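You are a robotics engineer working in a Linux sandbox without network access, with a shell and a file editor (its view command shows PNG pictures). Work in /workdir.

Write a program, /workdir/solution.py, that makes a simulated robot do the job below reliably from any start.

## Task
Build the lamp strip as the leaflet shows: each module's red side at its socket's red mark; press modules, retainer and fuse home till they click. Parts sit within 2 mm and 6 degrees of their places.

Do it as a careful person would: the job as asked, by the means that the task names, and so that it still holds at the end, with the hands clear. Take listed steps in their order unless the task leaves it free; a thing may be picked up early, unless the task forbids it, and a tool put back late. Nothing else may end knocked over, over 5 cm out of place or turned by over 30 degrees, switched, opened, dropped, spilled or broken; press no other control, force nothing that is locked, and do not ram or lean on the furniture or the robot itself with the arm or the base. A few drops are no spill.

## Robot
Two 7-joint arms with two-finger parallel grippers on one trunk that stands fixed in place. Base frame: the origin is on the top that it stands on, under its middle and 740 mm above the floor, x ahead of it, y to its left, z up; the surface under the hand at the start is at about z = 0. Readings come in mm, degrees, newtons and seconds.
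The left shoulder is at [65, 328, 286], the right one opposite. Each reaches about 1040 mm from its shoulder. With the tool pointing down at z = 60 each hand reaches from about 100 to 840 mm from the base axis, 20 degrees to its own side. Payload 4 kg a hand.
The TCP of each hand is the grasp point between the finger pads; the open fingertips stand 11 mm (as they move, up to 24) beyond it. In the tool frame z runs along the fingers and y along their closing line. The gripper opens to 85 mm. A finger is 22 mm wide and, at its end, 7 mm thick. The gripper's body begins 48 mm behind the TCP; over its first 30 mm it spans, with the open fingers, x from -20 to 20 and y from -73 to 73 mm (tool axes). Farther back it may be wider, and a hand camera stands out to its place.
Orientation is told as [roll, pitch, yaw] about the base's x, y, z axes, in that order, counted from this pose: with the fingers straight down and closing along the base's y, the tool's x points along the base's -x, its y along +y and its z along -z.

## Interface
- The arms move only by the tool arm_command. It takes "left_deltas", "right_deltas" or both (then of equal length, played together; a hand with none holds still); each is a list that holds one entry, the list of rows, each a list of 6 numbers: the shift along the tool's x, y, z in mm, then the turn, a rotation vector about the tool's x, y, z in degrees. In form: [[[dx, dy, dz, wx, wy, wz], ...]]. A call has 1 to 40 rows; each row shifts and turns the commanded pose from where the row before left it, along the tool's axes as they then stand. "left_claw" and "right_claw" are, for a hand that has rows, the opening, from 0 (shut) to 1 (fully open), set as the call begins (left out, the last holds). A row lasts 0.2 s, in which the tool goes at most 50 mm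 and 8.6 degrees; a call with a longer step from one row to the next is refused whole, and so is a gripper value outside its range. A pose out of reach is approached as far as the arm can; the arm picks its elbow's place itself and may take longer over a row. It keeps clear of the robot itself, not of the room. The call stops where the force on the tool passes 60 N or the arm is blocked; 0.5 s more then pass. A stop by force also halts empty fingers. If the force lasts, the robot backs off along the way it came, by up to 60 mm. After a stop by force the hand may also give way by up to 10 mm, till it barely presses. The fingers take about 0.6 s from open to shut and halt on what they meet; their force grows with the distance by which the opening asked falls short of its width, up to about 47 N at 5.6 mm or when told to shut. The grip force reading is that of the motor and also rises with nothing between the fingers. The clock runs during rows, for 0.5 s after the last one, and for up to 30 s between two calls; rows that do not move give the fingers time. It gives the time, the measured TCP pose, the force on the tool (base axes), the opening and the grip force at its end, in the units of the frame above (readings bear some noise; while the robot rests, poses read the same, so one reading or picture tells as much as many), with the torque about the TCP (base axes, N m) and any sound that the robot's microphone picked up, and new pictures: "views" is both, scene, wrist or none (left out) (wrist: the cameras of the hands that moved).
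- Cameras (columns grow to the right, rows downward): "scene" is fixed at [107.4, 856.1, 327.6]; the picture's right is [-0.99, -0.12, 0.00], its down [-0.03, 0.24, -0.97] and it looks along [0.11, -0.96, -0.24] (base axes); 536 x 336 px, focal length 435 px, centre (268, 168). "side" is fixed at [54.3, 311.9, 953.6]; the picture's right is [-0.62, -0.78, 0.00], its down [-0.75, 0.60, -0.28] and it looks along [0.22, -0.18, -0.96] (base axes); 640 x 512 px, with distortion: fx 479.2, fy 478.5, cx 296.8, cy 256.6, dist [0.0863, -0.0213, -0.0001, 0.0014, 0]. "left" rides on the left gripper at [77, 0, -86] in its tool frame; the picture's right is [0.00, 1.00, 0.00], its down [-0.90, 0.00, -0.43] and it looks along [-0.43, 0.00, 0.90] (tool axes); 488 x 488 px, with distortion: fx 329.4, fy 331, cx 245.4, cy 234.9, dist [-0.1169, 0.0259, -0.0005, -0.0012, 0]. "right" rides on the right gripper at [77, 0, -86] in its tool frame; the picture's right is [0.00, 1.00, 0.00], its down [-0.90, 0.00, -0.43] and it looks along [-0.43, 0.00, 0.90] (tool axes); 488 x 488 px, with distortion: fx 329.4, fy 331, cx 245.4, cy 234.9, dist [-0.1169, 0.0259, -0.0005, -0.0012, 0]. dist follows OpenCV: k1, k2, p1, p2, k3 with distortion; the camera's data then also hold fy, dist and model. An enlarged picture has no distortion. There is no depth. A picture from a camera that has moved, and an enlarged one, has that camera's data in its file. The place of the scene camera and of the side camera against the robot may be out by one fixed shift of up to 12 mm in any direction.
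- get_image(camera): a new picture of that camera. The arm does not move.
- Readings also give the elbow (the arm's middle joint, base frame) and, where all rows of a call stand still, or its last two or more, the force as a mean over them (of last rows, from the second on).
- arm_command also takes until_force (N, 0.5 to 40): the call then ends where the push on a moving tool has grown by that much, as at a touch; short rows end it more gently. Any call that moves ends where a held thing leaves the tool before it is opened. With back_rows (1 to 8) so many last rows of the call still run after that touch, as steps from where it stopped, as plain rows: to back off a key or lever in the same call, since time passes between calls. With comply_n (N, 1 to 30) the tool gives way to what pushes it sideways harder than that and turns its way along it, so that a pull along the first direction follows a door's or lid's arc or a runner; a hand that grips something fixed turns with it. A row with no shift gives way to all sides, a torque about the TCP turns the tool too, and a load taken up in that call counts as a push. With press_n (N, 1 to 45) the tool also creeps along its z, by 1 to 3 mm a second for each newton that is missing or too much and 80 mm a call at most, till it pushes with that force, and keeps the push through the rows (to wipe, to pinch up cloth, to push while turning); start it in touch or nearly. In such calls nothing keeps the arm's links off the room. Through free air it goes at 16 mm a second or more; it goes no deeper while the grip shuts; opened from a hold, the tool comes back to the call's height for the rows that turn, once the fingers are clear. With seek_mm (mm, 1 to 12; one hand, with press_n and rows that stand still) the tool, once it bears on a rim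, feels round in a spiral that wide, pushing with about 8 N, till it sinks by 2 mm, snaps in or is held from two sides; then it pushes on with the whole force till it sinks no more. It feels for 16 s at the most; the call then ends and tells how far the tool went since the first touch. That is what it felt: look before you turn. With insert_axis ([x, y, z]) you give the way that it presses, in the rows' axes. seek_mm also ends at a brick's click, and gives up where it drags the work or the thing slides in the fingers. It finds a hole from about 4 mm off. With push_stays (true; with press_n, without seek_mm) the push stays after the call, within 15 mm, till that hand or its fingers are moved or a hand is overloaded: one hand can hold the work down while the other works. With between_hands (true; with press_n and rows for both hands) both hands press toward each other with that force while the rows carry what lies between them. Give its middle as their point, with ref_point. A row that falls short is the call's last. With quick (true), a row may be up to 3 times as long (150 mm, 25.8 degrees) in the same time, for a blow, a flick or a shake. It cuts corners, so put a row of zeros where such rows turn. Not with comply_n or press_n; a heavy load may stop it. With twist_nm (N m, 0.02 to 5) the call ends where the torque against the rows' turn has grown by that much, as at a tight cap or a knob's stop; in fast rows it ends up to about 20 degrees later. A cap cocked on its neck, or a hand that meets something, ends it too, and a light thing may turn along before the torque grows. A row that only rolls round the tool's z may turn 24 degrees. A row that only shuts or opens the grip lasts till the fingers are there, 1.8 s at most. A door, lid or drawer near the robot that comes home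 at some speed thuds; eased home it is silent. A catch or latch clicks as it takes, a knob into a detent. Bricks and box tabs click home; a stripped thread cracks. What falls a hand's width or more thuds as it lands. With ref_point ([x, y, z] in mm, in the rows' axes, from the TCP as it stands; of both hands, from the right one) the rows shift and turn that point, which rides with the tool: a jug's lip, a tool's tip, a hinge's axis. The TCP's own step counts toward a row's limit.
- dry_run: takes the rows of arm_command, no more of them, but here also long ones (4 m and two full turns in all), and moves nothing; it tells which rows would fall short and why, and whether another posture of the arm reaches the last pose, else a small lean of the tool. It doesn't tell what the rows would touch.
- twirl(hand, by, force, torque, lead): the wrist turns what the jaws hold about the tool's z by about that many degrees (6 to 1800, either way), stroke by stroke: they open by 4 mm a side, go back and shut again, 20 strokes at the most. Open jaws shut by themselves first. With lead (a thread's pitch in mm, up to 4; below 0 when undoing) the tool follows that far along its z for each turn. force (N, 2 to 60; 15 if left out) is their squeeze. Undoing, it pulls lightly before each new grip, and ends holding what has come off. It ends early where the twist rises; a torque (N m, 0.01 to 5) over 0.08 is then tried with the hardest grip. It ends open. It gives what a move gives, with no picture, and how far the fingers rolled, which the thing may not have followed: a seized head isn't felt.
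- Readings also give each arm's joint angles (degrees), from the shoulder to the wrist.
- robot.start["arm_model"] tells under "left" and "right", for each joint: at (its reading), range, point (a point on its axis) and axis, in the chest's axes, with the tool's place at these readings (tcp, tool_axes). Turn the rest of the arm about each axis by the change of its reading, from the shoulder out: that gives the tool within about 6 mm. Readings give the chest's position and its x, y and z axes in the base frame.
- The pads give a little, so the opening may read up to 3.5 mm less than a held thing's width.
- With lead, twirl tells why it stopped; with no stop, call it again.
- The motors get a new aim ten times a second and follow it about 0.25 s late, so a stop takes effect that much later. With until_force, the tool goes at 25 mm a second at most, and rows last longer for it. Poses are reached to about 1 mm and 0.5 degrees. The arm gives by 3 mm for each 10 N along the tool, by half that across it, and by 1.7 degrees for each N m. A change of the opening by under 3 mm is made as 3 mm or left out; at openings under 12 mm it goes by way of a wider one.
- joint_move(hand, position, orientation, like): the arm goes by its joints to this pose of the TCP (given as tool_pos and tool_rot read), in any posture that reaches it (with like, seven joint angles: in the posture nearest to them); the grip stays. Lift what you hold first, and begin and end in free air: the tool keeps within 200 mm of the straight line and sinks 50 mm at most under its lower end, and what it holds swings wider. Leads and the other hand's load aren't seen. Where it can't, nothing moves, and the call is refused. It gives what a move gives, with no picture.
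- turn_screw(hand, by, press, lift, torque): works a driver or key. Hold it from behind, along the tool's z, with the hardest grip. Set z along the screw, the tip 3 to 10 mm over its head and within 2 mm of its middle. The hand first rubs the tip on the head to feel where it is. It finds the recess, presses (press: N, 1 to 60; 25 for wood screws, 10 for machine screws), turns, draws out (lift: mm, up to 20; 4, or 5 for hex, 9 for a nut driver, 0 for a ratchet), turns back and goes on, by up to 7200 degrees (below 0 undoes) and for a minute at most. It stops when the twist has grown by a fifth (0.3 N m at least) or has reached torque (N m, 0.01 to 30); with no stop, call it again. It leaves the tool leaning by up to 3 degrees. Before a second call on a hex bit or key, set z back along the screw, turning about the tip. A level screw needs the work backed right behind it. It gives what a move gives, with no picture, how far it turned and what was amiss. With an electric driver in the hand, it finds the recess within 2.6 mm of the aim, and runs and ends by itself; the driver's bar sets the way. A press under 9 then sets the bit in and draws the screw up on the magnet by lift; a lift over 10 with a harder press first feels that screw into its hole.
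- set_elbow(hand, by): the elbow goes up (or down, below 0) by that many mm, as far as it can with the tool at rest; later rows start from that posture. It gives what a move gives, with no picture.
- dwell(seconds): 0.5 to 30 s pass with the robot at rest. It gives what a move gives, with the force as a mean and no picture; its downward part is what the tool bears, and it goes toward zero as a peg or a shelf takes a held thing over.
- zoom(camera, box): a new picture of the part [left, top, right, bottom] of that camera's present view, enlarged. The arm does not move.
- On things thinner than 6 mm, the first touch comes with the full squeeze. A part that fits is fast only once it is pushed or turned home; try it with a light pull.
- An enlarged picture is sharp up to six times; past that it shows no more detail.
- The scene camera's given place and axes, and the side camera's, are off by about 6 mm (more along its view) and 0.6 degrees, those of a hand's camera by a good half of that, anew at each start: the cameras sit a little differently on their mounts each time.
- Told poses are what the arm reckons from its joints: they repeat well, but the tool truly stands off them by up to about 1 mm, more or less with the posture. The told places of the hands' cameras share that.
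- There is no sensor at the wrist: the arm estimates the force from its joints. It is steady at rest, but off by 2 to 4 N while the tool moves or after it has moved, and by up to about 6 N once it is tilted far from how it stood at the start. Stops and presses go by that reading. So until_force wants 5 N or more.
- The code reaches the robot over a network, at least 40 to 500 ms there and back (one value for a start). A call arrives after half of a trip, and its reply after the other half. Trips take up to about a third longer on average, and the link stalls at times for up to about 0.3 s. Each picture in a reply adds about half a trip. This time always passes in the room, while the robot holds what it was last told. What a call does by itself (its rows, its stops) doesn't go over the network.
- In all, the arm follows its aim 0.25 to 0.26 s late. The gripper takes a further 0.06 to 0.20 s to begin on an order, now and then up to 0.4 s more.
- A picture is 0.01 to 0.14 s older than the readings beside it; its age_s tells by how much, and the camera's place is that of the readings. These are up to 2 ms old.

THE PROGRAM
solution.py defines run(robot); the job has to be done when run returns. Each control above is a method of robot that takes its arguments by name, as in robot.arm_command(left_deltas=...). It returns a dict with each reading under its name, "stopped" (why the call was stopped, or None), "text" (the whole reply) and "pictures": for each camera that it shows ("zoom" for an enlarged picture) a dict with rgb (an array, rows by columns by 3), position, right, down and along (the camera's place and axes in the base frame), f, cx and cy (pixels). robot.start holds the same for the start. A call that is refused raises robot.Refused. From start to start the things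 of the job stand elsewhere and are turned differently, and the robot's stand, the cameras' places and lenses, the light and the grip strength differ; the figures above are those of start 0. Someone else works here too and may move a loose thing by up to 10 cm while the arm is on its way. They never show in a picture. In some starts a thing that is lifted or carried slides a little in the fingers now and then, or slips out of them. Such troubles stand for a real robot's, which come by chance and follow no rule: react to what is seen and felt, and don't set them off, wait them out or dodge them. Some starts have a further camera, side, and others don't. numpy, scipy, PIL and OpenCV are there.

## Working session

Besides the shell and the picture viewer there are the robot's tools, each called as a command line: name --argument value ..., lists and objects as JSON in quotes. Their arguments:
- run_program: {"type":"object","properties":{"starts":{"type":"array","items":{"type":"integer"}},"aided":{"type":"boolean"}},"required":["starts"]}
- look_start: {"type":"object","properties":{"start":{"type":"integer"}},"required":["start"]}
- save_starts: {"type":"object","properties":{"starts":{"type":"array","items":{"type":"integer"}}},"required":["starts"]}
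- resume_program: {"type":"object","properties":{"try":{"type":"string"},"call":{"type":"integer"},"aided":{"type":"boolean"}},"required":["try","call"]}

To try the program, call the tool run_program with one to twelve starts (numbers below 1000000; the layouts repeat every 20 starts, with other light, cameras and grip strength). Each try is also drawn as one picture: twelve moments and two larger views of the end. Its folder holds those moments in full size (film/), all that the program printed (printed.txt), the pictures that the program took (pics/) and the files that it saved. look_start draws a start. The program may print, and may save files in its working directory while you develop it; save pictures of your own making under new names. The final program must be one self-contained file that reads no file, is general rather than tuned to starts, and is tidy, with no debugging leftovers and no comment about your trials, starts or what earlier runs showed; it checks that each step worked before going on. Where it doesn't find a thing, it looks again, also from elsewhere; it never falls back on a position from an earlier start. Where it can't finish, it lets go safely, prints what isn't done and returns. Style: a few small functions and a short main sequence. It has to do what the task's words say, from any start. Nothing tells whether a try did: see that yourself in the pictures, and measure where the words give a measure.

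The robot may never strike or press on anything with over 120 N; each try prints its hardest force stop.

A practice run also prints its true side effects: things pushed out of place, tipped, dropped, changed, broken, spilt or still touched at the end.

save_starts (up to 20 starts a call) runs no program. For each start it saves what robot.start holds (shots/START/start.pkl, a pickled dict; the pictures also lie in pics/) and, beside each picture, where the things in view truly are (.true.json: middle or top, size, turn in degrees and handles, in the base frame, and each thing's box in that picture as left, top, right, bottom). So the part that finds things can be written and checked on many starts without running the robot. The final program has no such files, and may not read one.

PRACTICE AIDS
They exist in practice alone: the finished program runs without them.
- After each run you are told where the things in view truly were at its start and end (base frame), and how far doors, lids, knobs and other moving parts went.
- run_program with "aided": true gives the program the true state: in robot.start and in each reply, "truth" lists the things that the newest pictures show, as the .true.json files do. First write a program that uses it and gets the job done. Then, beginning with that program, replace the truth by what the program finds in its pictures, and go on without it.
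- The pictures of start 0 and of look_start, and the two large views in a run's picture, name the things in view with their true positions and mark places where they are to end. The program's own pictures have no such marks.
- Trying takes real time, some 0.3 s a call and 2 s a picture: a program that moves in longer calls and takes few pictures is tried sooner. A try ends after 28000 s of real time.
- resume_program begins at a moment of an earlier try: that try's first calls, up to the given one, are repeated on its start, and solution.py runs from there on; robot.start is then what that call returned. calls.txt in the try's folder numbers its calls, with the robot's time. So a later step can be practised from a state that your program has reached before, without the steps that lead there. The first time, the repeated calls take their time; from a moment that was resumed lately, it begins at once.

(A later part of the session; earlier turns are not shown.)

View /tmp/a.png

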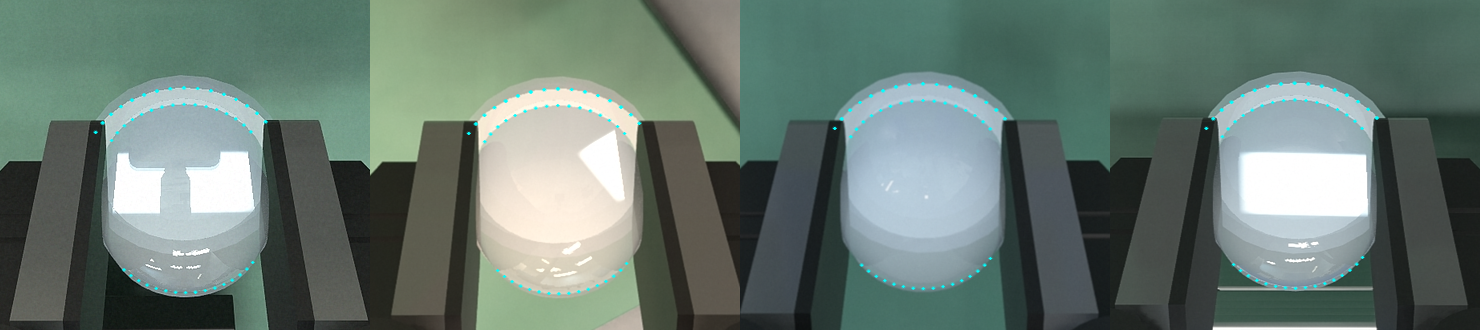

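```bash
cd /workdir/dev; cat build.sh; wc -l p*.py; cat p1_arm.py p2_sight.py
```

```text
#!/bin/bash
cd /workdir
if [ "$1" = final ]; then cat dev/p[0-9]_*.py | grep -v '#dbg$' > solution.py; else cat dev/p[0-9]_*.py > solution.py; [ -n "$1" ] && echo "$1" >> solution.py; fi
python3 -c "import solution" && wc -l solution.py; rm -rf __pycache__
  238 p1_arm.py
  214 p2_sight.py
  150 p3_bench.py
  122 p4_grasp.py
  254 p5_work.py
  978 total
"""Builds the lamp strip: three modules, three lenses, the retainer, the fuse.

Lengths are in mm, angles in degrees; a pose is a 4 x 4 matrix in the base frame.
"""
import itertools
from dataclasses import dataclass, replace
from functools import lru_cache

import cv2
import numpy as np
from numpy.linalg import inv, norm
from scipy import ndimage
from scipy.optimize import least_squares
from scipy.spatial.transform import Rotation


LOG, DUMP = [], []  #dbg
def note(*words): LOG.append(' '.join(str(np.round(w, 2)) if isinstance(w, (float, np.ndarray, tuple)) else str(w) for w in words))  #dbg
def dump(view, **more): DUMP.append(dict(view.__dict__, rgb=cv2.imencode('.png', view.rgb.astype(np.uint8))[1], **more))  #dbg
np.set_printoptions(suppress=True)  #dbg
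class Trouble(Exception):
    """A step did not work out."""


# ---------------------------------------------------------------- poses

def frame(shift=(0, 0, 0), turn=(0, 0, 0)):
    pose = np.eye(4)
    pose[:3, :3] = Rotation.from_rotvec(turn, degrees=True).as_matrix()
    pose[:3, 3] = shift
    return pose


def level(x, y, z, yaw=0):
    return frame((x, y, z), (0, 0, yaw))


def raised(pose, by):
    return level(0, 0, by) @ pose


def apply(pose, points):
    return np.asarray(points, float) @ pose[:3, :3].T + pose[:3, 3]


def turn_of(pose):
    return Rotation.from_matrix(pose[:3, :3]).as_rotvec(degrees=True)


def offset(pose, goal):
    """Distance and angle between two poses."""
    change = inv(pose) @ goal
    return norm(change[:3, 3]), norm(turn_of(change))


def heading(vector):
    return np.degrees(np.arctan2(vector[1], vector[0]))


def wrap(angle):
    return (angle + 180) % 360 - 180


def pointing_down(position, yaw, lean=0):
    """Tool pose with its camera side toward yaw; lean swings the fingertips toward that side."""
    return level(*position, yaw) @ frame(turn=(0, -lean, 0)) @ frame(turn=(180, 0, 0))


def rows_between(start, goal, step, turn_step):
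    """Rows that take the tool straight from start to goal."""
    change = inv(start) @ goal
    shift, turn = change[:3, 3], turn_of(change)
    count = int(np.ceil(max(norm(shift) / step, norm(turn) / turn_step, 1e-3)))
    return [(np.r_[apply(frame(turn=-turn * i / count), shift), turn] / count).tolist() for i in range(count)]


# ---------------------------------------------------------------- arms

UPPER_ARM, FOREARM, WRIST_TO_TCP = 420.8, 314.4, 309.5
TOOL_TO_CAMERA = frame((77, 0, -86), (0, -25.5, 0)) @ level(0, 0, 0, 90)
PICTURE = 488
TRAVEL_Z = 135
STILL = [0.0] * 6


def on_high(pose):
    return raised(pose, max(0, TRAVEL_Z - pose[2, 3]))


class View:
    """An enlarged picture of a hand camera, with the poses of camera and tool."""

    def __init__(self, picture, mount):
        self.rgb = picture['rgb'].astype(np.float32)
        self.told = frame(picture['position'])
        axes = np.c_[picture['right'], picture['down'], picture['along']]
        self.told[:3, :3] = Rotation.from_matrix(axes).as_matrix()
        self.tool = self.told @ inv(TOOL_TO_CAMERA)
        self.camera = self.told @ mount
        self.focal = picture['f']
        self.centre = np.array([picture['cx'], picture['cy']]) - 0.5

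    def pixels(self, seen):
        return seen[..., :2] / np.maximum(seen[..., 2:], 1) * self.focal + self.centre

    def project(self, points):
        return self.pixels(apply(inv(self.camera), points))

    def colours(self, pixels):
        """Colours at these pixels; NaN outside the picture."""
        where = [pixels[..., 1], pixels[..., 0]]
        return np.stack([ndimage.map_coordinates(self.rgb[..., i], where, order=1, cval=np.nan)
                         for i in range(3)], axis=-1)


class Hand:
    def __init__(self, robot, side):
        self.robot, self.side, self.reply = robot, side, robot.start
        base = robot.start['arm_model'][side]['point'][0]
        self.shoulder = np.add([base[0], base[1], 0], robot.start['chest position'])
        self.outward = 1 if side == 'left' else -1
        self.mount = np.eye(4)
        self.heard = ''

    def reading(self, name):
        return self.reply[f'{self.side}_{name}']

    @property
    def pose(self):
        pose = frame(self.reading('tool_pos'))
        pose[:3, :3] = Rotation.from_euler('xyz', self.reading('tool_rot'), degrees=True).as_matrix()
        return pose @ frame(turn=(0, 180, 0))

    def joints(self, pose):
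        """Joint angles for a pose with the elbow straight up, or None out of reach."""
        reach = pose[:3, 3] - WRIST_TO_TCP * pose[:3, 2] - self.shoulder
        far = norm(reach)
        if not 252 < far < 722:
            return None
        elbow = np.arccos((far ** 2 - UPPER_ARM ** 2 - FOREARM ** 2) / (2 * UPPER_ARM * FOREARM))
        lift = np.arccos(reach[2] / far) - np.arcsin(FOREARM * np.sin(elbow) / far)
        forearm = Rotation.from_euler('ZY', [np.radians(heading(reach)), lift + elbow]).as_matrix()
        wrist = Rotation.from_matrix(forearm.T @ pose[:3, :3] * [-1, -1, 1])
        twist, bend, roll = wrist.as_euler('ZYZ', degrees=True)
        if abs(twist) > 90:
            twist, bend, roll = wrap(twist + 180), -bend, wrap(roll + 180)
        sign = self.outward
        return [-sign * heading(reach), np.degrees(lift), 0, np.degrees(elbow), sign * twist, bend, sign * roll]

    def strain(self, pose):
        """Small where the arm stands at ease in this pose; infinite near the ends of its joints."""
        angles = self.joints(pose)
        if angles is None or abs(angles[5]) > 113 or max(abs(angles[6]), abs(self.roll(pose))) > 160:
            return np.inf
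        return float(np.sum((np.subtract(angles[3:], (90, 0, 45, 0)) / (50, 80, 70, 130)) ** 4))

    def bearing(self, position):
        return heading(position[:2] - self.shoulder[:2])

    def roll(self, pose):
        """How far the camera side is turned from pointing away from the shoulder."""
        return wrap(heading(pose[:3, 1]) + 90 - self.bearing(pose[:3, 3]))

    def route(self, start, goal):
        """Poses from start to goal, over the things on the table and clear of the wrist's stop."""
        ends = [on_high(start), on_high(goal)]
        rolls = [self.roll(pose) for pose in ends]
        between = []
        if norm(ends[0][:3, 3] - ends[1][:3, 3]) > 150 or abs(rolls[0] - rolls[1]) > 90:
            for share in (1 / 3, 2 / 3):
                position = ends[0][:3, 3] * (1 - share) + ends[1][:3, 3] * share
                out = position[:2] - self.shoulder[:2]
                position[:2] += out * (np.clip(norm(out), 290, 660) / norm(out) - 1)
                yaw = self.bearing(position) + rolls[0] * (1 - share) + rolls[1] * share
                between.append(pointing_down(position, yaw))
        return [ends[0], *between, ends[1], goal]

    def rows(self, poses, step=35, turn_step=8):
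        poses = [self.pose, *poses]
        return [row for a, b in zip(poses, poses[1:]) if not np.allclose(a, b, atol=1e-4)
                for row in rows_between(a, b, step, turn_step)]

    def can_follow(self, poses):
        rows = self.rows(poses, 300, 90)
        try:
            return 'fall short' not in self.robot.dry_run(**{f'{self.side}_deltas': [rows]})['text']
        except self.robot.Refused:
            return False

    def command(self, rows, gap=None, **options):
        """Plays rows; says whether they ran to their end."""
        if gap is not None:
            options[f'{self.side}_claw'] = float(np.clip(gap / 85, 0, 1))
        self.reply = self.robot.arm_command(**{f'{self.side}_deltas': [rows]}, **options)
        self.heard += ' '.join(line for line in self.reply['text'].splitlines() if line.startswith('heard'))
        if 'heard' in self.reply['text'] or self.reply['stopped']: note('     >>', self.reply['clock'], str(self.reply['stopped']).split('; the commanded')[0], [l for l in self.reply['text'].splitlines() if 'heard' in l])  #dbg
        return not self.reply['stopped']

    def move(self, *poses, step=35, **options):
        """Goes through the poses; says whether it came to the last one unhindered."""
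        rows = self.rows(poses, step) or [STILL]
        if not all(self.command(rows[first:first + 40], **options) for first in range(0, len(rows), 40)):
            return False
        shift, turn = offset(self.pose, poses[-1])
        return shift < 20 and turn < 4

    def travel(self, goal, **options):
        if not self.move(*self.route(self.pose, goal), **options):
            raise Trouble(f'the {self.side} hand did not arrive ({self.reply["stopped"]})')

    def park(self):
        place = self.shoulder + [230, 300 * self.outward, 0]
        self.travel(pointing_down((*place[:2], 280), self.bearing(place)))

    def unfold(self):
        """Goes high up and there into the posture with the elbow straight up."""
        high = raised(self.pose, 380 - self.pose[2, 3])
        self.move(high)
        place = self.shoulder + [380, 0, 0]
        goal = pointing_down((*place[:2], 380), np.sign(self.roll(high)) * 90)
        angles = Rotation.from_matrix((goal @ frame(turn=(0, 180, 0)))[:3, :3]).as_euler('xyz', degrees=True)
        self.reply = self.robot.joint_move(hand=self.side, position=goal[:3, 3].tolist(),
                                           orientation=angles.tolist(), like=[float(a) for a in self.joints(goal)])

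    def zoom(self, box=(0, 0, PICTURE, PICTURE)):
        reply = self.robot.zoom(camera=self.side, box=[int(edge) for edge in box])
        return View(reply['pictures']['zoom'], self.mount)

    def look(self, point, radius):
        """A picture of what lies within radius of a point."""
        lens = self.robot.start['pictures'][self.side]
        seen = apply(inv(self.pose @ TOOL_TO_CAMERA @ self.mount), point)
        slope = seen[:2] / seen[2]
        pixel = lens['f'] * slope * (1 + lens['dist'][0] * slope @ slope) + [lens['cx'], lens['cy']]
        half = np.clip(lens['f'] * radius / seen[2], PICTURE / 12, PICTURE / 2)
        pixel = np.clip(pixel, half, PICTURE - half)
        return self.zoom([*(pixel - half), *(pixel + half)])



# ---------------------------------------------------------------- what the things look like

BRIGHT, DARK = (.3, .3, .4), (-.2, -.5, -.3)
RED, YELLOW, PURPLE, BLUE, GOLD = (1, -.6, -.4), (.6, .4, -1), (0, -1, 1), (-.6, -.4, 0), (.6, .4, 0)
NOT_GREEN, NOT_BLUE, UNLIKE = (1.3, -1.3, 0), (.3, 0, -1), (0, 0, 0)


def rectangle(x, y, length, width, step):
    """Points round a rectangle, with their outward normals."""
    def spread(size):
        count = max(2, round(size / step))
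        return (np.arange(count) - (count - 1) / 2) * (size - 1.5) / count
    return np.array([(x + t, y + s * width / 2, 0, s) for s in (-1, 1) for t in spread(length)]
                    + [(x + s * length / 2, y + t, s, 0) for s in (-1, 1) for t in spread(width)])


def circle(x, diameter, count):
    normals = np.exp(2j * np.pi * np.arange(count) / count).view(float).reshape(-1, 2)
    return np.c_[normals * diameter / 2 + [x, 0], normals]


def hole(outline):
    return outline * [1, 1, -1, -1]


def without(outline, *normal):
    return outline[outline[:, 2:] @ normal < .9]


def wall(outline, colour, bottom, top=None):
    """Edges of a shape that has more of a colour than what lies round it. The camera sees
    the bottom edge of a wall that faces it and the top edge of one that faces away."""
    return np.c_[outline, np.tile([bottom, bottom if top is None else top, *colour], (len(outline), 1))]


def block(length, width, bottom, top, x=0, y=0):
    return np.array([[x - length / 2, y - width / 2, bottom], [x + length / 2, y + width / 2, top]])


@dataclass(eq=False)
class Kind:
    name: str
    edges: np.ndarray   # x, y, normal (2), bottom, top, colour (3)
    blocks: list        # the room that it takes
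    period: int         # it looks the same after this turn
    cell: float         # grid on which it is searched
    sure: float         # share of its edges that have to agree with a picture
    base: float = 0     # height of its origin over the mat
    tilt: float = .3    # how far from level it may stand

    @property
    def radius(self):
        return norm(self.edges[:, :2], axis=1).max()


@dataclass(eq=False)
class Thing:
    kind: Kind
    pose: np.ndarray

    @property
    def place(self):
        return self.pose[:3, 3]


SOCKETS, PEGS, HOLDER = (-80, -20, 40), (-116, 76), 110
MAT_Z = 6

_corners = rectangle(0, 0, 29.66, 29.66, 3.5)
_corners = _corners[(abs(_corners[:, :2]).min(axis=1) > 7) & (_corners[:, 1] > -12)]
_stripe = rectangle(0, -13.98, 30, 2.34, 3)
_blades = np.vstack([rectangle(x, -16.1, 7.85, 11.3, 2.5) for x in (-6.95, 6.95)])

SINK = Kind('heat sink', np.vstack(
    [wall(rectangle(0, 0, 255, 64, 14), BLUE, 0), wall(rectangle(-20, 27, 70, 7, 9), BRIGHT, 0),
     wall(rectangle(HOLDER, 0, 17.6, 34, 5), NOT_BLUE, 0, 13)]
    + [wall(without(rectangle(x, -22.6, 30, 6, 5), 0, 1), RED, 0) for x in SOCKETS]
    + [wall(without(rectangle(x, 0, 36.8, 36.8, 9), 0, -1), NOT_BLUE, 0, 4.5) for x in SOCKETS]
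    + [wall(rectangle(x + dx, 0, 5, 14, 7), GOLD, 0) for x in SOCKETS for dx in (-7, 7)]),
    [block(260, 72, -32, 0), block(157, 37, 0, 4.5, -20), block(18, 34, 0, 13, HOLDER)]
    + [block(15, 15, 0, 23.4, x) for x in PEGS] + [block(7, 7, 0, 36, x) for x in PEGS], 360, 3, .3, 31.6)
MODULE = Kind('module', np.vstack([
    wall(rectangle(0, 0, 11, 11, 3), PURPLE, 14.2), wall(circle(0, 25.45, 16), DARK, 14.2, 20),
    wall(hole(circle(0, 20.4, 12)), DARK, 14.2, 20), wall(_corners, BRIGHT, 13.6),
    wall(_stripe[(_stripe[:, 3] < 0) | (_stripe[:, 3] > 0) & (abs(_stripe[:, 0]) > 6)], RED, 14.2)]),
    [block(30, 30, 0, 14), block(24, 24, 0, 20)], 360, 1.5, .5, tilt=8)
LENS = Kind('lens', wall(circle(0, 27, 36), BRIGHT, 8), [block(27, 27, 0, 8), block(21, 21, 0, 25)], 1, 1.5, .62)
_rim, _barrel = circle(0, 27, 48), circle(0, 21.6, 48)
HELD_LENS = replace(LENS, sure=.4, edges=np.vstack([      # as seen from its +x side, between the fingers
    wall(_rim[_rim[:, 2] > .4], BRIGHT, 5.5), wall(_rim[(_rim[:, 2] > .4) | (_rim[:, 2] < -.7)], BRIGHT, 8),
    wall(hole(_barrel[_barrel[:, 2] > .4]), BRIGHT, 8), wall(_barrel[_barrel[:, 2] < -.2], BRIGHT, 17)]))
RETAINER = Kind('retainer', np.vstack(
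    [wall(rectangle(0, 0, 214, 40, 14), NOT_GREEN, 0, 8)]
    + [wall(hole(circle(x, 23, 10)), NOT_GREEN, 0, 8) for x in (-60, 0, 60)]),
    [block(214, 40, 0, 8)], 180, 3, .35, 12)
FUSE = Kind('fuse', np.vstack([
    wall(rectangle(0, 0, 28.6, 19.7, 3), YELLOW, 8.8, 8.3), wall(without(_blades, 0, 1), (.7, 0, .3), 5)]),
    [block(29, 20, 0, 9), block(22, 12, 4, 5, 0, -16)], 360, 1.5, .65)
_ends = rectangle(0, .1, 27, 19.8, 3)
HELD_FUSE = replace(FUSE, sure=.5, edges=np.vstack([      # the pads hide its sides; its blades are mirrors
    wall(_ends[_ends[:, 3] != 0], YELLOW, 1, 8.3), wall(without(_blades, 0, 1), UNLIKE, 5)]))
STAND = Kind('stand', np.vstack([wall(rectangle(0, 0, 34, 18, 4), BRIGHT, 13),
                                 wall(rectangle(0, 0, 22, 3, 4), DARK, 13)]), [block(34, 18, 0, 13)], 180, 1.5, .8)


# ---------------------------------------------------------------- finding things in pictures

def slopes(view, grid, bottom, top, *colour):
    """At each point of a level grid, the way out of such a wall as a complex number up to 1."""
    toward = (view.camera[:2, 3] - grid[..., :2]) @ [1, 1j]
    field = 0
    for height, side in ((bottom, 1), (top, -1)):
        shade = view.colours(view.project(grid + [0, 0, height])) @ colour
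        fall = -np.nan_to_num(ndimage.gaussian_filter(shade, .7, (1, 0)) + 1j * ndimage.gaussian_filter(shade, .7, (0, 1)))
        field = field + fall / (abs(fall) + 4) * (side * (fall * toward.conj()).real > 0)
    return field.astype(np.complex64)


def search(view, kind, z, low, high, count):
    """Level poses between two corners at which the picture looks most like the thing."""
    rim = int(kind.radius / kind.cell) + 2
    xs, ys = (np.arange(a - rim * kind.cell, b + rim * kind.cell, kind.cell) for a, b in zip(low, high))
    grid = np.stack(np.meshgrid(xs, ys, z, indexing='ij'), axis=-1)[:, :, 0]
    fields = {look: slopes(view, grid, *look) for look in set(map(tuple, kind.edges[:, 4:]))}
    rows, columns = len(xs) - 2 * rim, len(ys) - 2 * rim
    best, best_yaw = np.full((rows, columns), -np.inf), np.zeros((rows, columns))
    for yaw in np.arange(0, kind.period, np.degrees(2 * kind.cell / kind.radius)):
        turn, score = np.exp(1j * np.radians(yaw)), 0
        for edge in kind.edges:
            spot, normal = complex(*edge[:2]) * turn / kind.cell, complex(*edge[2:4]) * turn
            i, j = rim + round(spot.real), rim + round(spot.imag)
            score += (fields[tuple(edge[4:])][i:i + rows, j:j + columns] * np.complex64(normal.conjugate())).real
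        best_yaw[score > best] = yaw
        best = np.maximum(best, score)
    peaks = np.argwhere(best == ndimage.maximum_filter(best, 2 * round(8 / kind.cell) + 1))
    peaks = sorted(map(tuple, peaks), key=lambda peak: -best[peak])[:count]
    return [level(xs[i + rim], ys[j + rim], z, best_yaw[i, j]) for i, j in peaks]


def trace(view, edges, pose, reach):
    """Finds a thing's edges within reach of where they should lie. Gives a function that tells,
    for a pose of the thing in the camera's frame, by how many mm it misses each of them."""
    eye = apply(inv(pose), view.camera[:3, 3])
    faces = np.sum((eye[:2] - edges[:, :2]) * edges[:, 2:4], axis=1) > 0
    points = np.c_[edges[:, :2], np.where(faces, edges[:, 4], edges[:, 5])]
    pixels = view.project(apply(pose, points))
    along = view.project(apply(pose, points + np.c_[-edges[:, 3], edges[:, 2], 0 * faces] * .1)) - pixels
    along /= np.maximum(norm(along, axis=1, keepdims=True), 1e-9)
    across = along[:, ::-1] * [-1, 1] * np.sign(eye[2] - points[:, 2:])
    scale = view.focal / norm(eye - points, axis=1)
    blur = max(1, view.focal / 700)
    span = reach * np.median(scale) + 2 * blur
    steps = np.arange(-span, span, blur / 2)
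    lines = pixels[:, None] + across[:, None] * steps[:, None]
    colours = np.mean([view.colours(lines + along[:, None] * blur * i) for i in (-1, 0, 1)], axis=0)
    light = colours ** 2 / (2 * np.nan_to_num(colours, nan=128).mean(axis=(1, 2), keepdims=True) + 1)
    falls = np.nan_to_num(-ndimage.gaussian_filter1d(light, 1.5, axis=1, order=1, mode='nearest'))
    fall = np.where(edges[:, 6:].any(axis=1)[:, None], np.einsum('esc,ec->es', falls, edges[:, 6:]), norm(falls, axis=2) / 2)
    crest = (fall[:, 1:-1] > fall[:, :-2]) & (fall[:, 1:-1] >= fall[:, 2:]) & (fall[:, 1:-1] > 1.2)
    peak = (crest * fall[:, 1:-1] * np.exp(-(steps[1:-1] / span) ** 2)).argmax(axis=1) + 1
    seen = crest.any(axis=1)
    before, top, after = (fall[np.arange(len(fall)), peak + i] for i in (-1, 0, 1))
    offset = steps[peak] + (before - after) / np.minimum(before - 2 * top + after, -1e-6) * blur / 4
    found = pixels + across * offset[:, None]
    return lambda local: (np.sum((view.pixels(apply(local, points)) - found) * across, axis=1) / scale)[seen]


def settle(misses, freedom, tolerance, change):
    """The change, small against freedom, that best does away with most misses."""
    def costs(trial):
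        return np.r_[tolerance * np.arctan(misses(trial) / tolerance), .3 * trial / freedom]
    return least_squares(costs, change, x_scale=freedom, max_nfev=12).x


def fit(view, kind, pose, freedom, reach=3, pivot=None):
    """Lays a thing's edges onto the picture; gives the share that agree and the pose. Freedom
    tells how far it may be shifted along and turned about each axis of the pivot (or its own)."""
    pivot = pose if pivot is None else pivot
    to_camera, from_pivot = inv(view.camera) @ pivot, inv(pivot) @ pose
    grain = max(.3, .5 * norm(to_camera[:3, 3]) / view.focal)

    def placed(change):
        return to_camera @ frame(change[:3], change[3:]) @ from_pivot

    change = np.zeros(6)
    for span in np.geomspace(reach, 1.5 * grain, 5):
        misses = trace(view, kind.edges, view.camera @ placed(change), span)
        change = settle(lambda trial: misses(placed(trial)), np.array(freedom, float), span / 2, change)
    return np.sum(abs(misses(placed(change))) < grain) / len(kind.edges), view.camera @ placed(change)


def fit_mount(views, poses):
    """How a camera truly sits on its hand, from views of the sink and its pose in each."""
    traces = [trace(view, SINK.edges, pose, .6) for view, pose in zip(views, poses)]
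    sink = level(*poses[0][:3, 3], heading(poses[0][:3, 0]))

    def misses(change):
        mount, placed = frame(change[:3], change[3:6]), sink @ frame(change[6:9], change[9:])
        return np.concatenate([miss(inv(view.told @ mount) @ placed) for view, miss in zip(views, traces)])

    change = np.zeros(12)
    for tolerance in (20, 2, .3):
        change = settle(misses, np.array([10, 10, 10, 2, 2, 2, 20, 20, 20, .3, .3, 5]), tolerance, change)
    return frame(change[:3], change[3:6]), sink @ frame(change[6:9], change[9:]), np.median(abs(misses(change)))


def red_side_back(view, pose):
    """The one of a module's four like poses that has its red side toward -y."""
    def redness(turned):
        stripe = apply(turned, [(x, -14, 14.2) for x in (-12, -9, 9, 12)])
        return np.nansum(view.colours(view.project(stripe)) @ RED)
    return max((pose @ level(0, 0, 0, yaw) for yaw in range(0, 360, 90)), key=redness)
```

```bash
cd /workdir/dev; cat p3_bench.py p4_grasp.py
```

```text
def find(view, kind, low, high, count):
    """Fits the thing at the likeliest places of a picture: (share, pose), the best first."""
    fits = [fit(view, kind, pose, (10, 10, 2, kind.tilt, kind.tilt, 10), 4)
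            for pose in search(view, kind, MAT_Z + kind.base, low, high, count)]
    return sorted((found for found in fits if found[0] >= kind.sure), key=lambda found: -found[0])


def find_mat(views):
    """The green mat's pose (y along its length, x away from the robot) and its size."""
    grid = np.stack(np.meshgrid(np.arange(0, 700, 2), np.arange(-600, 700, 2), MAT_Z), axis=-1)[:, :, 0]
    green = np.zeros(grid.shape[:2], bool)
    for view in views:
        green |= view.colours(view.project(grid)) @ (-.5, .88, -.5) > 0
    patches = ndimage.label(ndimage.binary_opening(green, iterations=4))[0]
    if not patches.any():
        raise Trouble('the mat is not to be seen')
    mat = patches == np.bincount(patches.ravel())[1:].argmax() + 1
    middle, size, yaw = cv2.minAreaRect(np.float32(grid[mat][:, :2]))
    yaw += 90 * (size[0] > size[1])
    return level(*middle, 0, (yaw + 90) % 180 - 90), sorted(size)


def like(pose, former, period):
    """Of the poses in which a thing looks the same, the one nearest to its former one."""
    turn = heading((inv(pose) @ former)[:3, 0])
    return pose @ level(0, 0, 0, period * round(turn / period))


# ---------------------------------------------------------------- the bench

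STATIONS = {'right': [(290, 110), (400, -40)], 'left': [(400, 120), (290, -30)]}


def clearance(points, things):
    """How far the points stay from the things; nothing fits under a thing."""
    least = np.inf
    for thing in things:
        local = apply(inv(thing.pose), points)
        for low, high in thing.kind.blocks:
            outside = np.maximum(low[:2] - local[:, :2], local[:, :2] - high[:2]).max(axis=1)
            least = min(least, np.maximum(outside, local[:, 2] - high[2]).min())
    return least


def apart(pose, things):
    """How far the middle of a pose lies from the things, seen from above."""
    return clearance([(*pose[:2, 3], -50)], things)


def fixture(pose, *blocks):
    return Thing(Kind('fixture', None, blocks, 0, 0, 0), pose)


class Bench:
    """The two hands, of which one works at a time, and what is known to lie before them."""

    def __init__(self, robot):
        self.hands = [Hand(robot, side) for side in STATIONS]
        self.working = self.way = None
        self.wanted = {RETAINER: 1, MODULE: 3, FUSE: 1, STAND: 1, LENS: 3}
        self.sink = Thing(replace(SINK), None)
        self.loose, self.fixtures, self.ground, self.rests = [], [], [], []

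    def use(self, hand):
        if self.working not in (None, hand):
            self.working.park()
        self.working = hand
        return hand

    def besides(self, thing):
        return [other for other in (self.sink, *self.loose, *self.fixtures) if other is not thing]

    def overview(self, shift):
        views = []
        for hand in sorted(self.hands, key=lambda hand: hand is not self.working):
            for station in STATIONS[hand.side]:
                self.use(hand).travel(pointing_down((*np.add(station, shift), 330), -90 * hand.outward, 25.5), gap=85)
                views.append(hand.zoom())
                dump(views[-1], tag='survey', kind='lens', part=np.eye(4), share=0)  #dbg
        return views

    def survey(self, shift=(0, 0)):
        """Looks over the whole bench and notes where everything is."""
        views = self.overview(shift)
        self.mat, self.mat_size = find_mat(views)
        width, length = self.mat_size
        self.ground = [fixture(self.mat, block(4000, 4000, -1, 0), block(width, length, 0, MAT_Z))]
        leaflet = self.mat @ frame((width / 2 + 15, 0, 0), (0, -58, 0))
        self.fixtures = [fixture(leaflet, block(330, length, -1, 0, 165)), fixture(np.eye(4), block(115, 105, 0, 400, 5)),
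                         *(fixture(level(*hand.shoulder[:2], 0), block(92, 92, 0, 400)) for hand in self.hands)]
        found = []
        for kind, count in {self.sink.kind: 1, **self.wanted}.items():
            fits = [match for view in views * (count > 0) for match in find(view, kind, (0, -480), (560, 560), 8)]
            for share, pose in sorted(fits, key=lambda match: -match[0]):
                if count and apart(pose, self.fixtures + found) > 5:
                    count -= 1
                    found.append(Thing(kind, pose))
                    note('found', kind.name, share, pose[:3, 3].round(1), round(heading(pose[:3, 0])))  #dbg
            if not found:
                raise Trouble('the heat sink is not to be seen')
        self.sink, *self.loose = found
        self.rests = self.rests or [replace(thing) for thing in found if thing.kind is RETAINER]

    def locate(self, hand, thing):
        """Measures a thing from where the hand is; if it has been moved, looks round for it."""
        kind, wide = thing.kind, hand.zoom()
        freedom = (10, 10, 5, kind.tilt, kind.tilt, 10)
        fits = [fit(wide, kind, thing.pose, freedom, 5), *find(wide, kind, thing.place[:2] - 130, thing.place[:2] + 130, 6)]
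        fits = [(share - min(norm(pose[:2, 3] - thing.place[:2]), 20) / 400, pose) for share, pose in fits
                if share >= kind.sure and apart(pose, self.besides(thing)) > 5]
        if not fits:
            dump(wide, tag='lost', kind=kind.name, part=thing.pose, share=0)  #dbg
            raise Trouble(f'the {kind.name} is no longer where it was')
        pose = max(fits, key=lambda match: match[0])[1]
        view = wide if kind.radius > 50 else hand.look(pose[:3, 3], 40)
        if kind is MODULE:
            pose = red_side_back(view, fit(view, kind, pose, freedom, 2)[1])
        share, pose = fit(view, kind, pose, freedom, 2)
        note('located', kind.name, share, pose[:3, 3].round(1), round(heading(pose[:3, 0]), 1), 'moved', norm(pose[:2, 3] - thing.place[:2]))  #dbg
        dump(view, tag='locate', kind=kind.name, part=pose, share=share)  #dbg
        if share < kind.sure:
            raise Trouble(f'the {kind.name} does not look as it should')
        thing.pose = like(pose, thing.pose, kind.period)

    def calibrate(self, hand):
        """Finds how the hand's camera truly sits, from three views of the sink."""
        self.use(hand).mount = np.eye(4)
        views, poses = [], []
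        for roll, leans, z in ((0, (25, -20), 170), (-90, (0, 15), 170), (90, (0, 15), 150)):
            yaw = hand.bearing(self.sink.place) + roll
            choice = [pointing_down((*self.sink.place[:2], z), yaw, lean) for lean in leans]
            hand.travel(next((pose for pose in choice if hand.strain(pose) < 3), choice[-1]), gap=85)
            self.locate(hand, self.sink)
            views.append(hand.look(self.sink.place, 100))
            poses.append(fit(views[-1], SINK, self.sink.pose, (5, 5, 5, 1, 1, 3), 2)[1])
        mount, sink, miss = fit_mount(views, poses)
        note('mount', hand.side, mount[:3, 3].round(1), turn_of(mount), sink[:3, 3].round(1), round(miss, 3))  #dbg
        if miss > .2 or norm(mount[:3, 3]) > 20:
            raise Trouble(f'the views of the {hand.side} camera do not agree')
        hand.mount, self.sink.pose = mount, sink

    def built_in(self, part, seat):
        """Notes a part as done: it takes room on the sink and hides some of its edges."""
        kind = self.sink.kind
        kind.edges = kind.edges[[clearance([edge[[0, 1, 5]]], [Thing(part.kind, seat)]) > 0 for edge in kind.edges]]
        kind.blocks = kind.blocks + [np.sort(apply(seat, corners), axis=0) for corners in part.kind.blocks]
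        self.loose.remove(part)
        self.wanted[part.kind] -= 1


# ---------------------------------------------------------------- choosing a grasp

def fingertip(gap):
    """How far the fingertips stand beyond the TCP."""
    return np.sqrt(57 ** 2 - (gap / 2 - 6.3) ** 2) - 33


@lru_cache
def hand_shape(gap):
    """Points on the outside of fingers, gripper, camera and wrist, in the tool frame."""
    profile = ((0, 0), (0, 3.5), (0, 7), (8, 9), (16, 12), (27, 14), (38, 14), (50, 25))
    points = [(x * (1 if back else .8), s * (gap / 2 + out), fingertip(gap) - back)
              for x in np.linspace(-11, 11, 5) for s in (-1, 1) for back, out in profile]
    points += [(x, s * (gap / 2 + out), fingertip(gap) - 3) for x in (-11, 11) for s in (-1, 1) for out in (0, 7)]
    points += itertools.product((-20, 0, 20), np.linspace(-73, 73, 11), (-48, -78))
    points += itertools.product((55, 75, 95), (-16, 0, 16), (-70, -100))
    points += [(*rim[:2], z) for rim in circle(0, 100, 10) for z in range(-85, -350, -40)]
    return np.array(points, float)


@dataclass
class Grasp:
    pose: np.ndarray    # of the tool, in the part's frame
    width: float
    cost: float


def grasp(width, yaw, lean, low, high, x=0, y=0, cost=0):
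    """Pads that touch a part between the heights low and high, round the place x, y."""
    pose = pointing_down((0, 0, 0), yaw, lean)
    pad = apply(pose, [(a, 0, fingertip(width) - b) for a in np.linspace(-11, 11, 23) for b in range(38)
                       if norm([max(abs(a) - 8, 0), max(3 - b, 0)]) <= 3])
    touch = pad[pad[:, 2] <= pad[:, 2].min() + high - low].mean(axis=0)
    return Grasp(level(x - touch[0], y - touch[1], low - pad[:, 2].min()) @ pose, width,
                 cost + (norm([x, y]) + abs(lean) / 3) / 5)


QUARTERS, LEANS = range(0, 360, 90), (0, -12, 12, -24, 24, -36, 36)
GRASPS_TO_BUILD = {
    MODULE: [grasp(30, yaw, 0, 6.3, 14) for yaw in QUARTERS],
    LENS: [grasp(21.6, yaw, 0, 9, 17) for yaw in range(0, 360, 15)],
    RETAINER: [grasp(40, yaw, 0, 1, 8, x) for yaw in (0, 180) for x in (0, -25, 25)],
    FUSE: [grasp(29, -90, lean, 1.2, 9, 0, 1.5, (60 - lean) / 3) for lean in (60, 53, 46)]}
GRASPS_TO_SHIFT = {
    MODULE: [grasp(30, yaw, lean, 3.5, 14) for yaw in QUARTERS for lean in LEANS],
    LENS: [grasp(21.6, yaw, lean, 9, 17) for yaw in range(0, 360, 30) for lean in LEANS],
    RETAINER: [grasp(40, yaw, lean, 0, 8) for yaw in (0, 180) for lean in LEANS],
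    FUSE: [grasp(29, yaw, lean, 1.5, 9, 0, y) for yaw in (90, 270) for lean in LEANS for y in (0, -7, 7)]
    + [grasp(32, yaw, lean, 1.5, 9, x, -6, 3) for yaw in (0, 180) for lean in LEANS for x in (0, -5, 5)]}


@dataclass
class Way:
    """How a hand takes a part and where it leaves it."""
    cost: float
    hand: Hand
    part: Thing
    grasp: Grasp
    gaps: tuple         # opening of the fingers to take it and to leave it
    goal: np.ndarray
    final: bool = True
    origin: np.ndarray = None   # where it was lifted from

    def tool(self, pose):
        return pose @ self.grasp.pose


def room(bench, hand, part, pose, grasp):
    """How hard it is to have the open fingers round a part at this pose, and how far to open them."""
    tool = pose @ grasp.pose
    strain = hand.strain(tool) + hand.strain(on_high(tool))
    for play in (7, 4.5, 2.5) if strain < np.inf else ():
        points = apply(tool, hand_shape(grasp.width + 2 * play))
        free = clearance(points, bench.besides(part))
        if free > 1.2 and clearance(points, bench.ground) > -1:
            return strain + 3 / free + (7 - play) / 2, grasp.width + 2 * play
    return np.inf, 0


def ways(bench, part, pose, grasps, goals):
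    """The ways to bring a part from this pose to one of the goals."""
    for hand, grasp in itertools.product(bench.hands, grasps):
        take, first_gap = room(bench, hand, part, pose, grasp)
        for goal in goals if take < np.inf else ():
            leave, last_gap = room(bench, hand, part, goal, grasp)
            if leave < np.inf:
                cost = take + leave + grasp.cost + (hand is not bench.working)
                yield Way(cost, hand, part, grasp, (first_gap, last_gap), goal)


def least_cost(choice):
    return min((way.cost for way in choice), default=np.inf)


def detours(bench, part, seats):
    """The ways to shift a part to a free place on the mat from which it is easily built in."""
    width, length = np.subtract(bench.mat_size, 70) / 2
    others = bench.besides(part) + bench.rests * (part.kind is not RETAINER)
    places = [bench.mat @ level(x, y, MAT_Z) for x in np.linspace(-width, width, 6) for y in np.linspace(-length, length, 15)]
    places = sorted((place for place in places if apart(place, others) > part.kind.radius + 30),
                    key=lambda place: offset(place, bench.sink.pose)[0])[:24]
    spots = [place @ level(0, 0, 0, yaw) for place in places for yaw in range(0, part.kind.period, 30)]
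    costs = [least_cost(ways(bench, part, spot, GRASPS_TO_BUILD[part.kind][:4], seats)) for spot in spots]
    good = [spots[i] for i in np.argsort(costs)[:20] if costs[i] < min(costs) + 3]
    return [replace(way, cost=way.cost + min(costs) + 3, final=False)
            for way in ways(bench, part, part.pose, GRASPS_TO_SHIFT[part.kind], good)]


def choose(bench, kind, seats):
    """The easiest way to get on with a part of this kind."""
    parts = [thing for thing in bench.loose if thing.kind is kind]
    choice = [way for part in parts for way in ways(bench, part, part.pose, GRASPS_TO_BUILD[kind], seats)]
    if least_cost(choice) > 6:
        choice += [way for part in parts for way in detours(bench, part, seats)]
    for way in sorted(choice, key=lambda way: way.cost)[:20]:
        hand, take, leave = bench.use(way.hand), way.tool(way.part.pose), way.tool(way.goal)
        if hand.can_follow(hand.route(hand.pose, take) + hand.route(take, leave)):
            note('way', kind.name, way.final, hand.side, 'cost', way.cost, way.gaps, way.part.place.round(), way.goal[:3, 3].round(), 'lean', round(np.degrees(np.arccos(-way.grasp.pose[2, 2]))), np.round(hand.joints(take)), np.round(hand.joints(leave)))  #dbg
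            return way
    raise Trouble(f'no hand can take the {kind.name}' if parts else f'no {kind.name} is to be seen')
```

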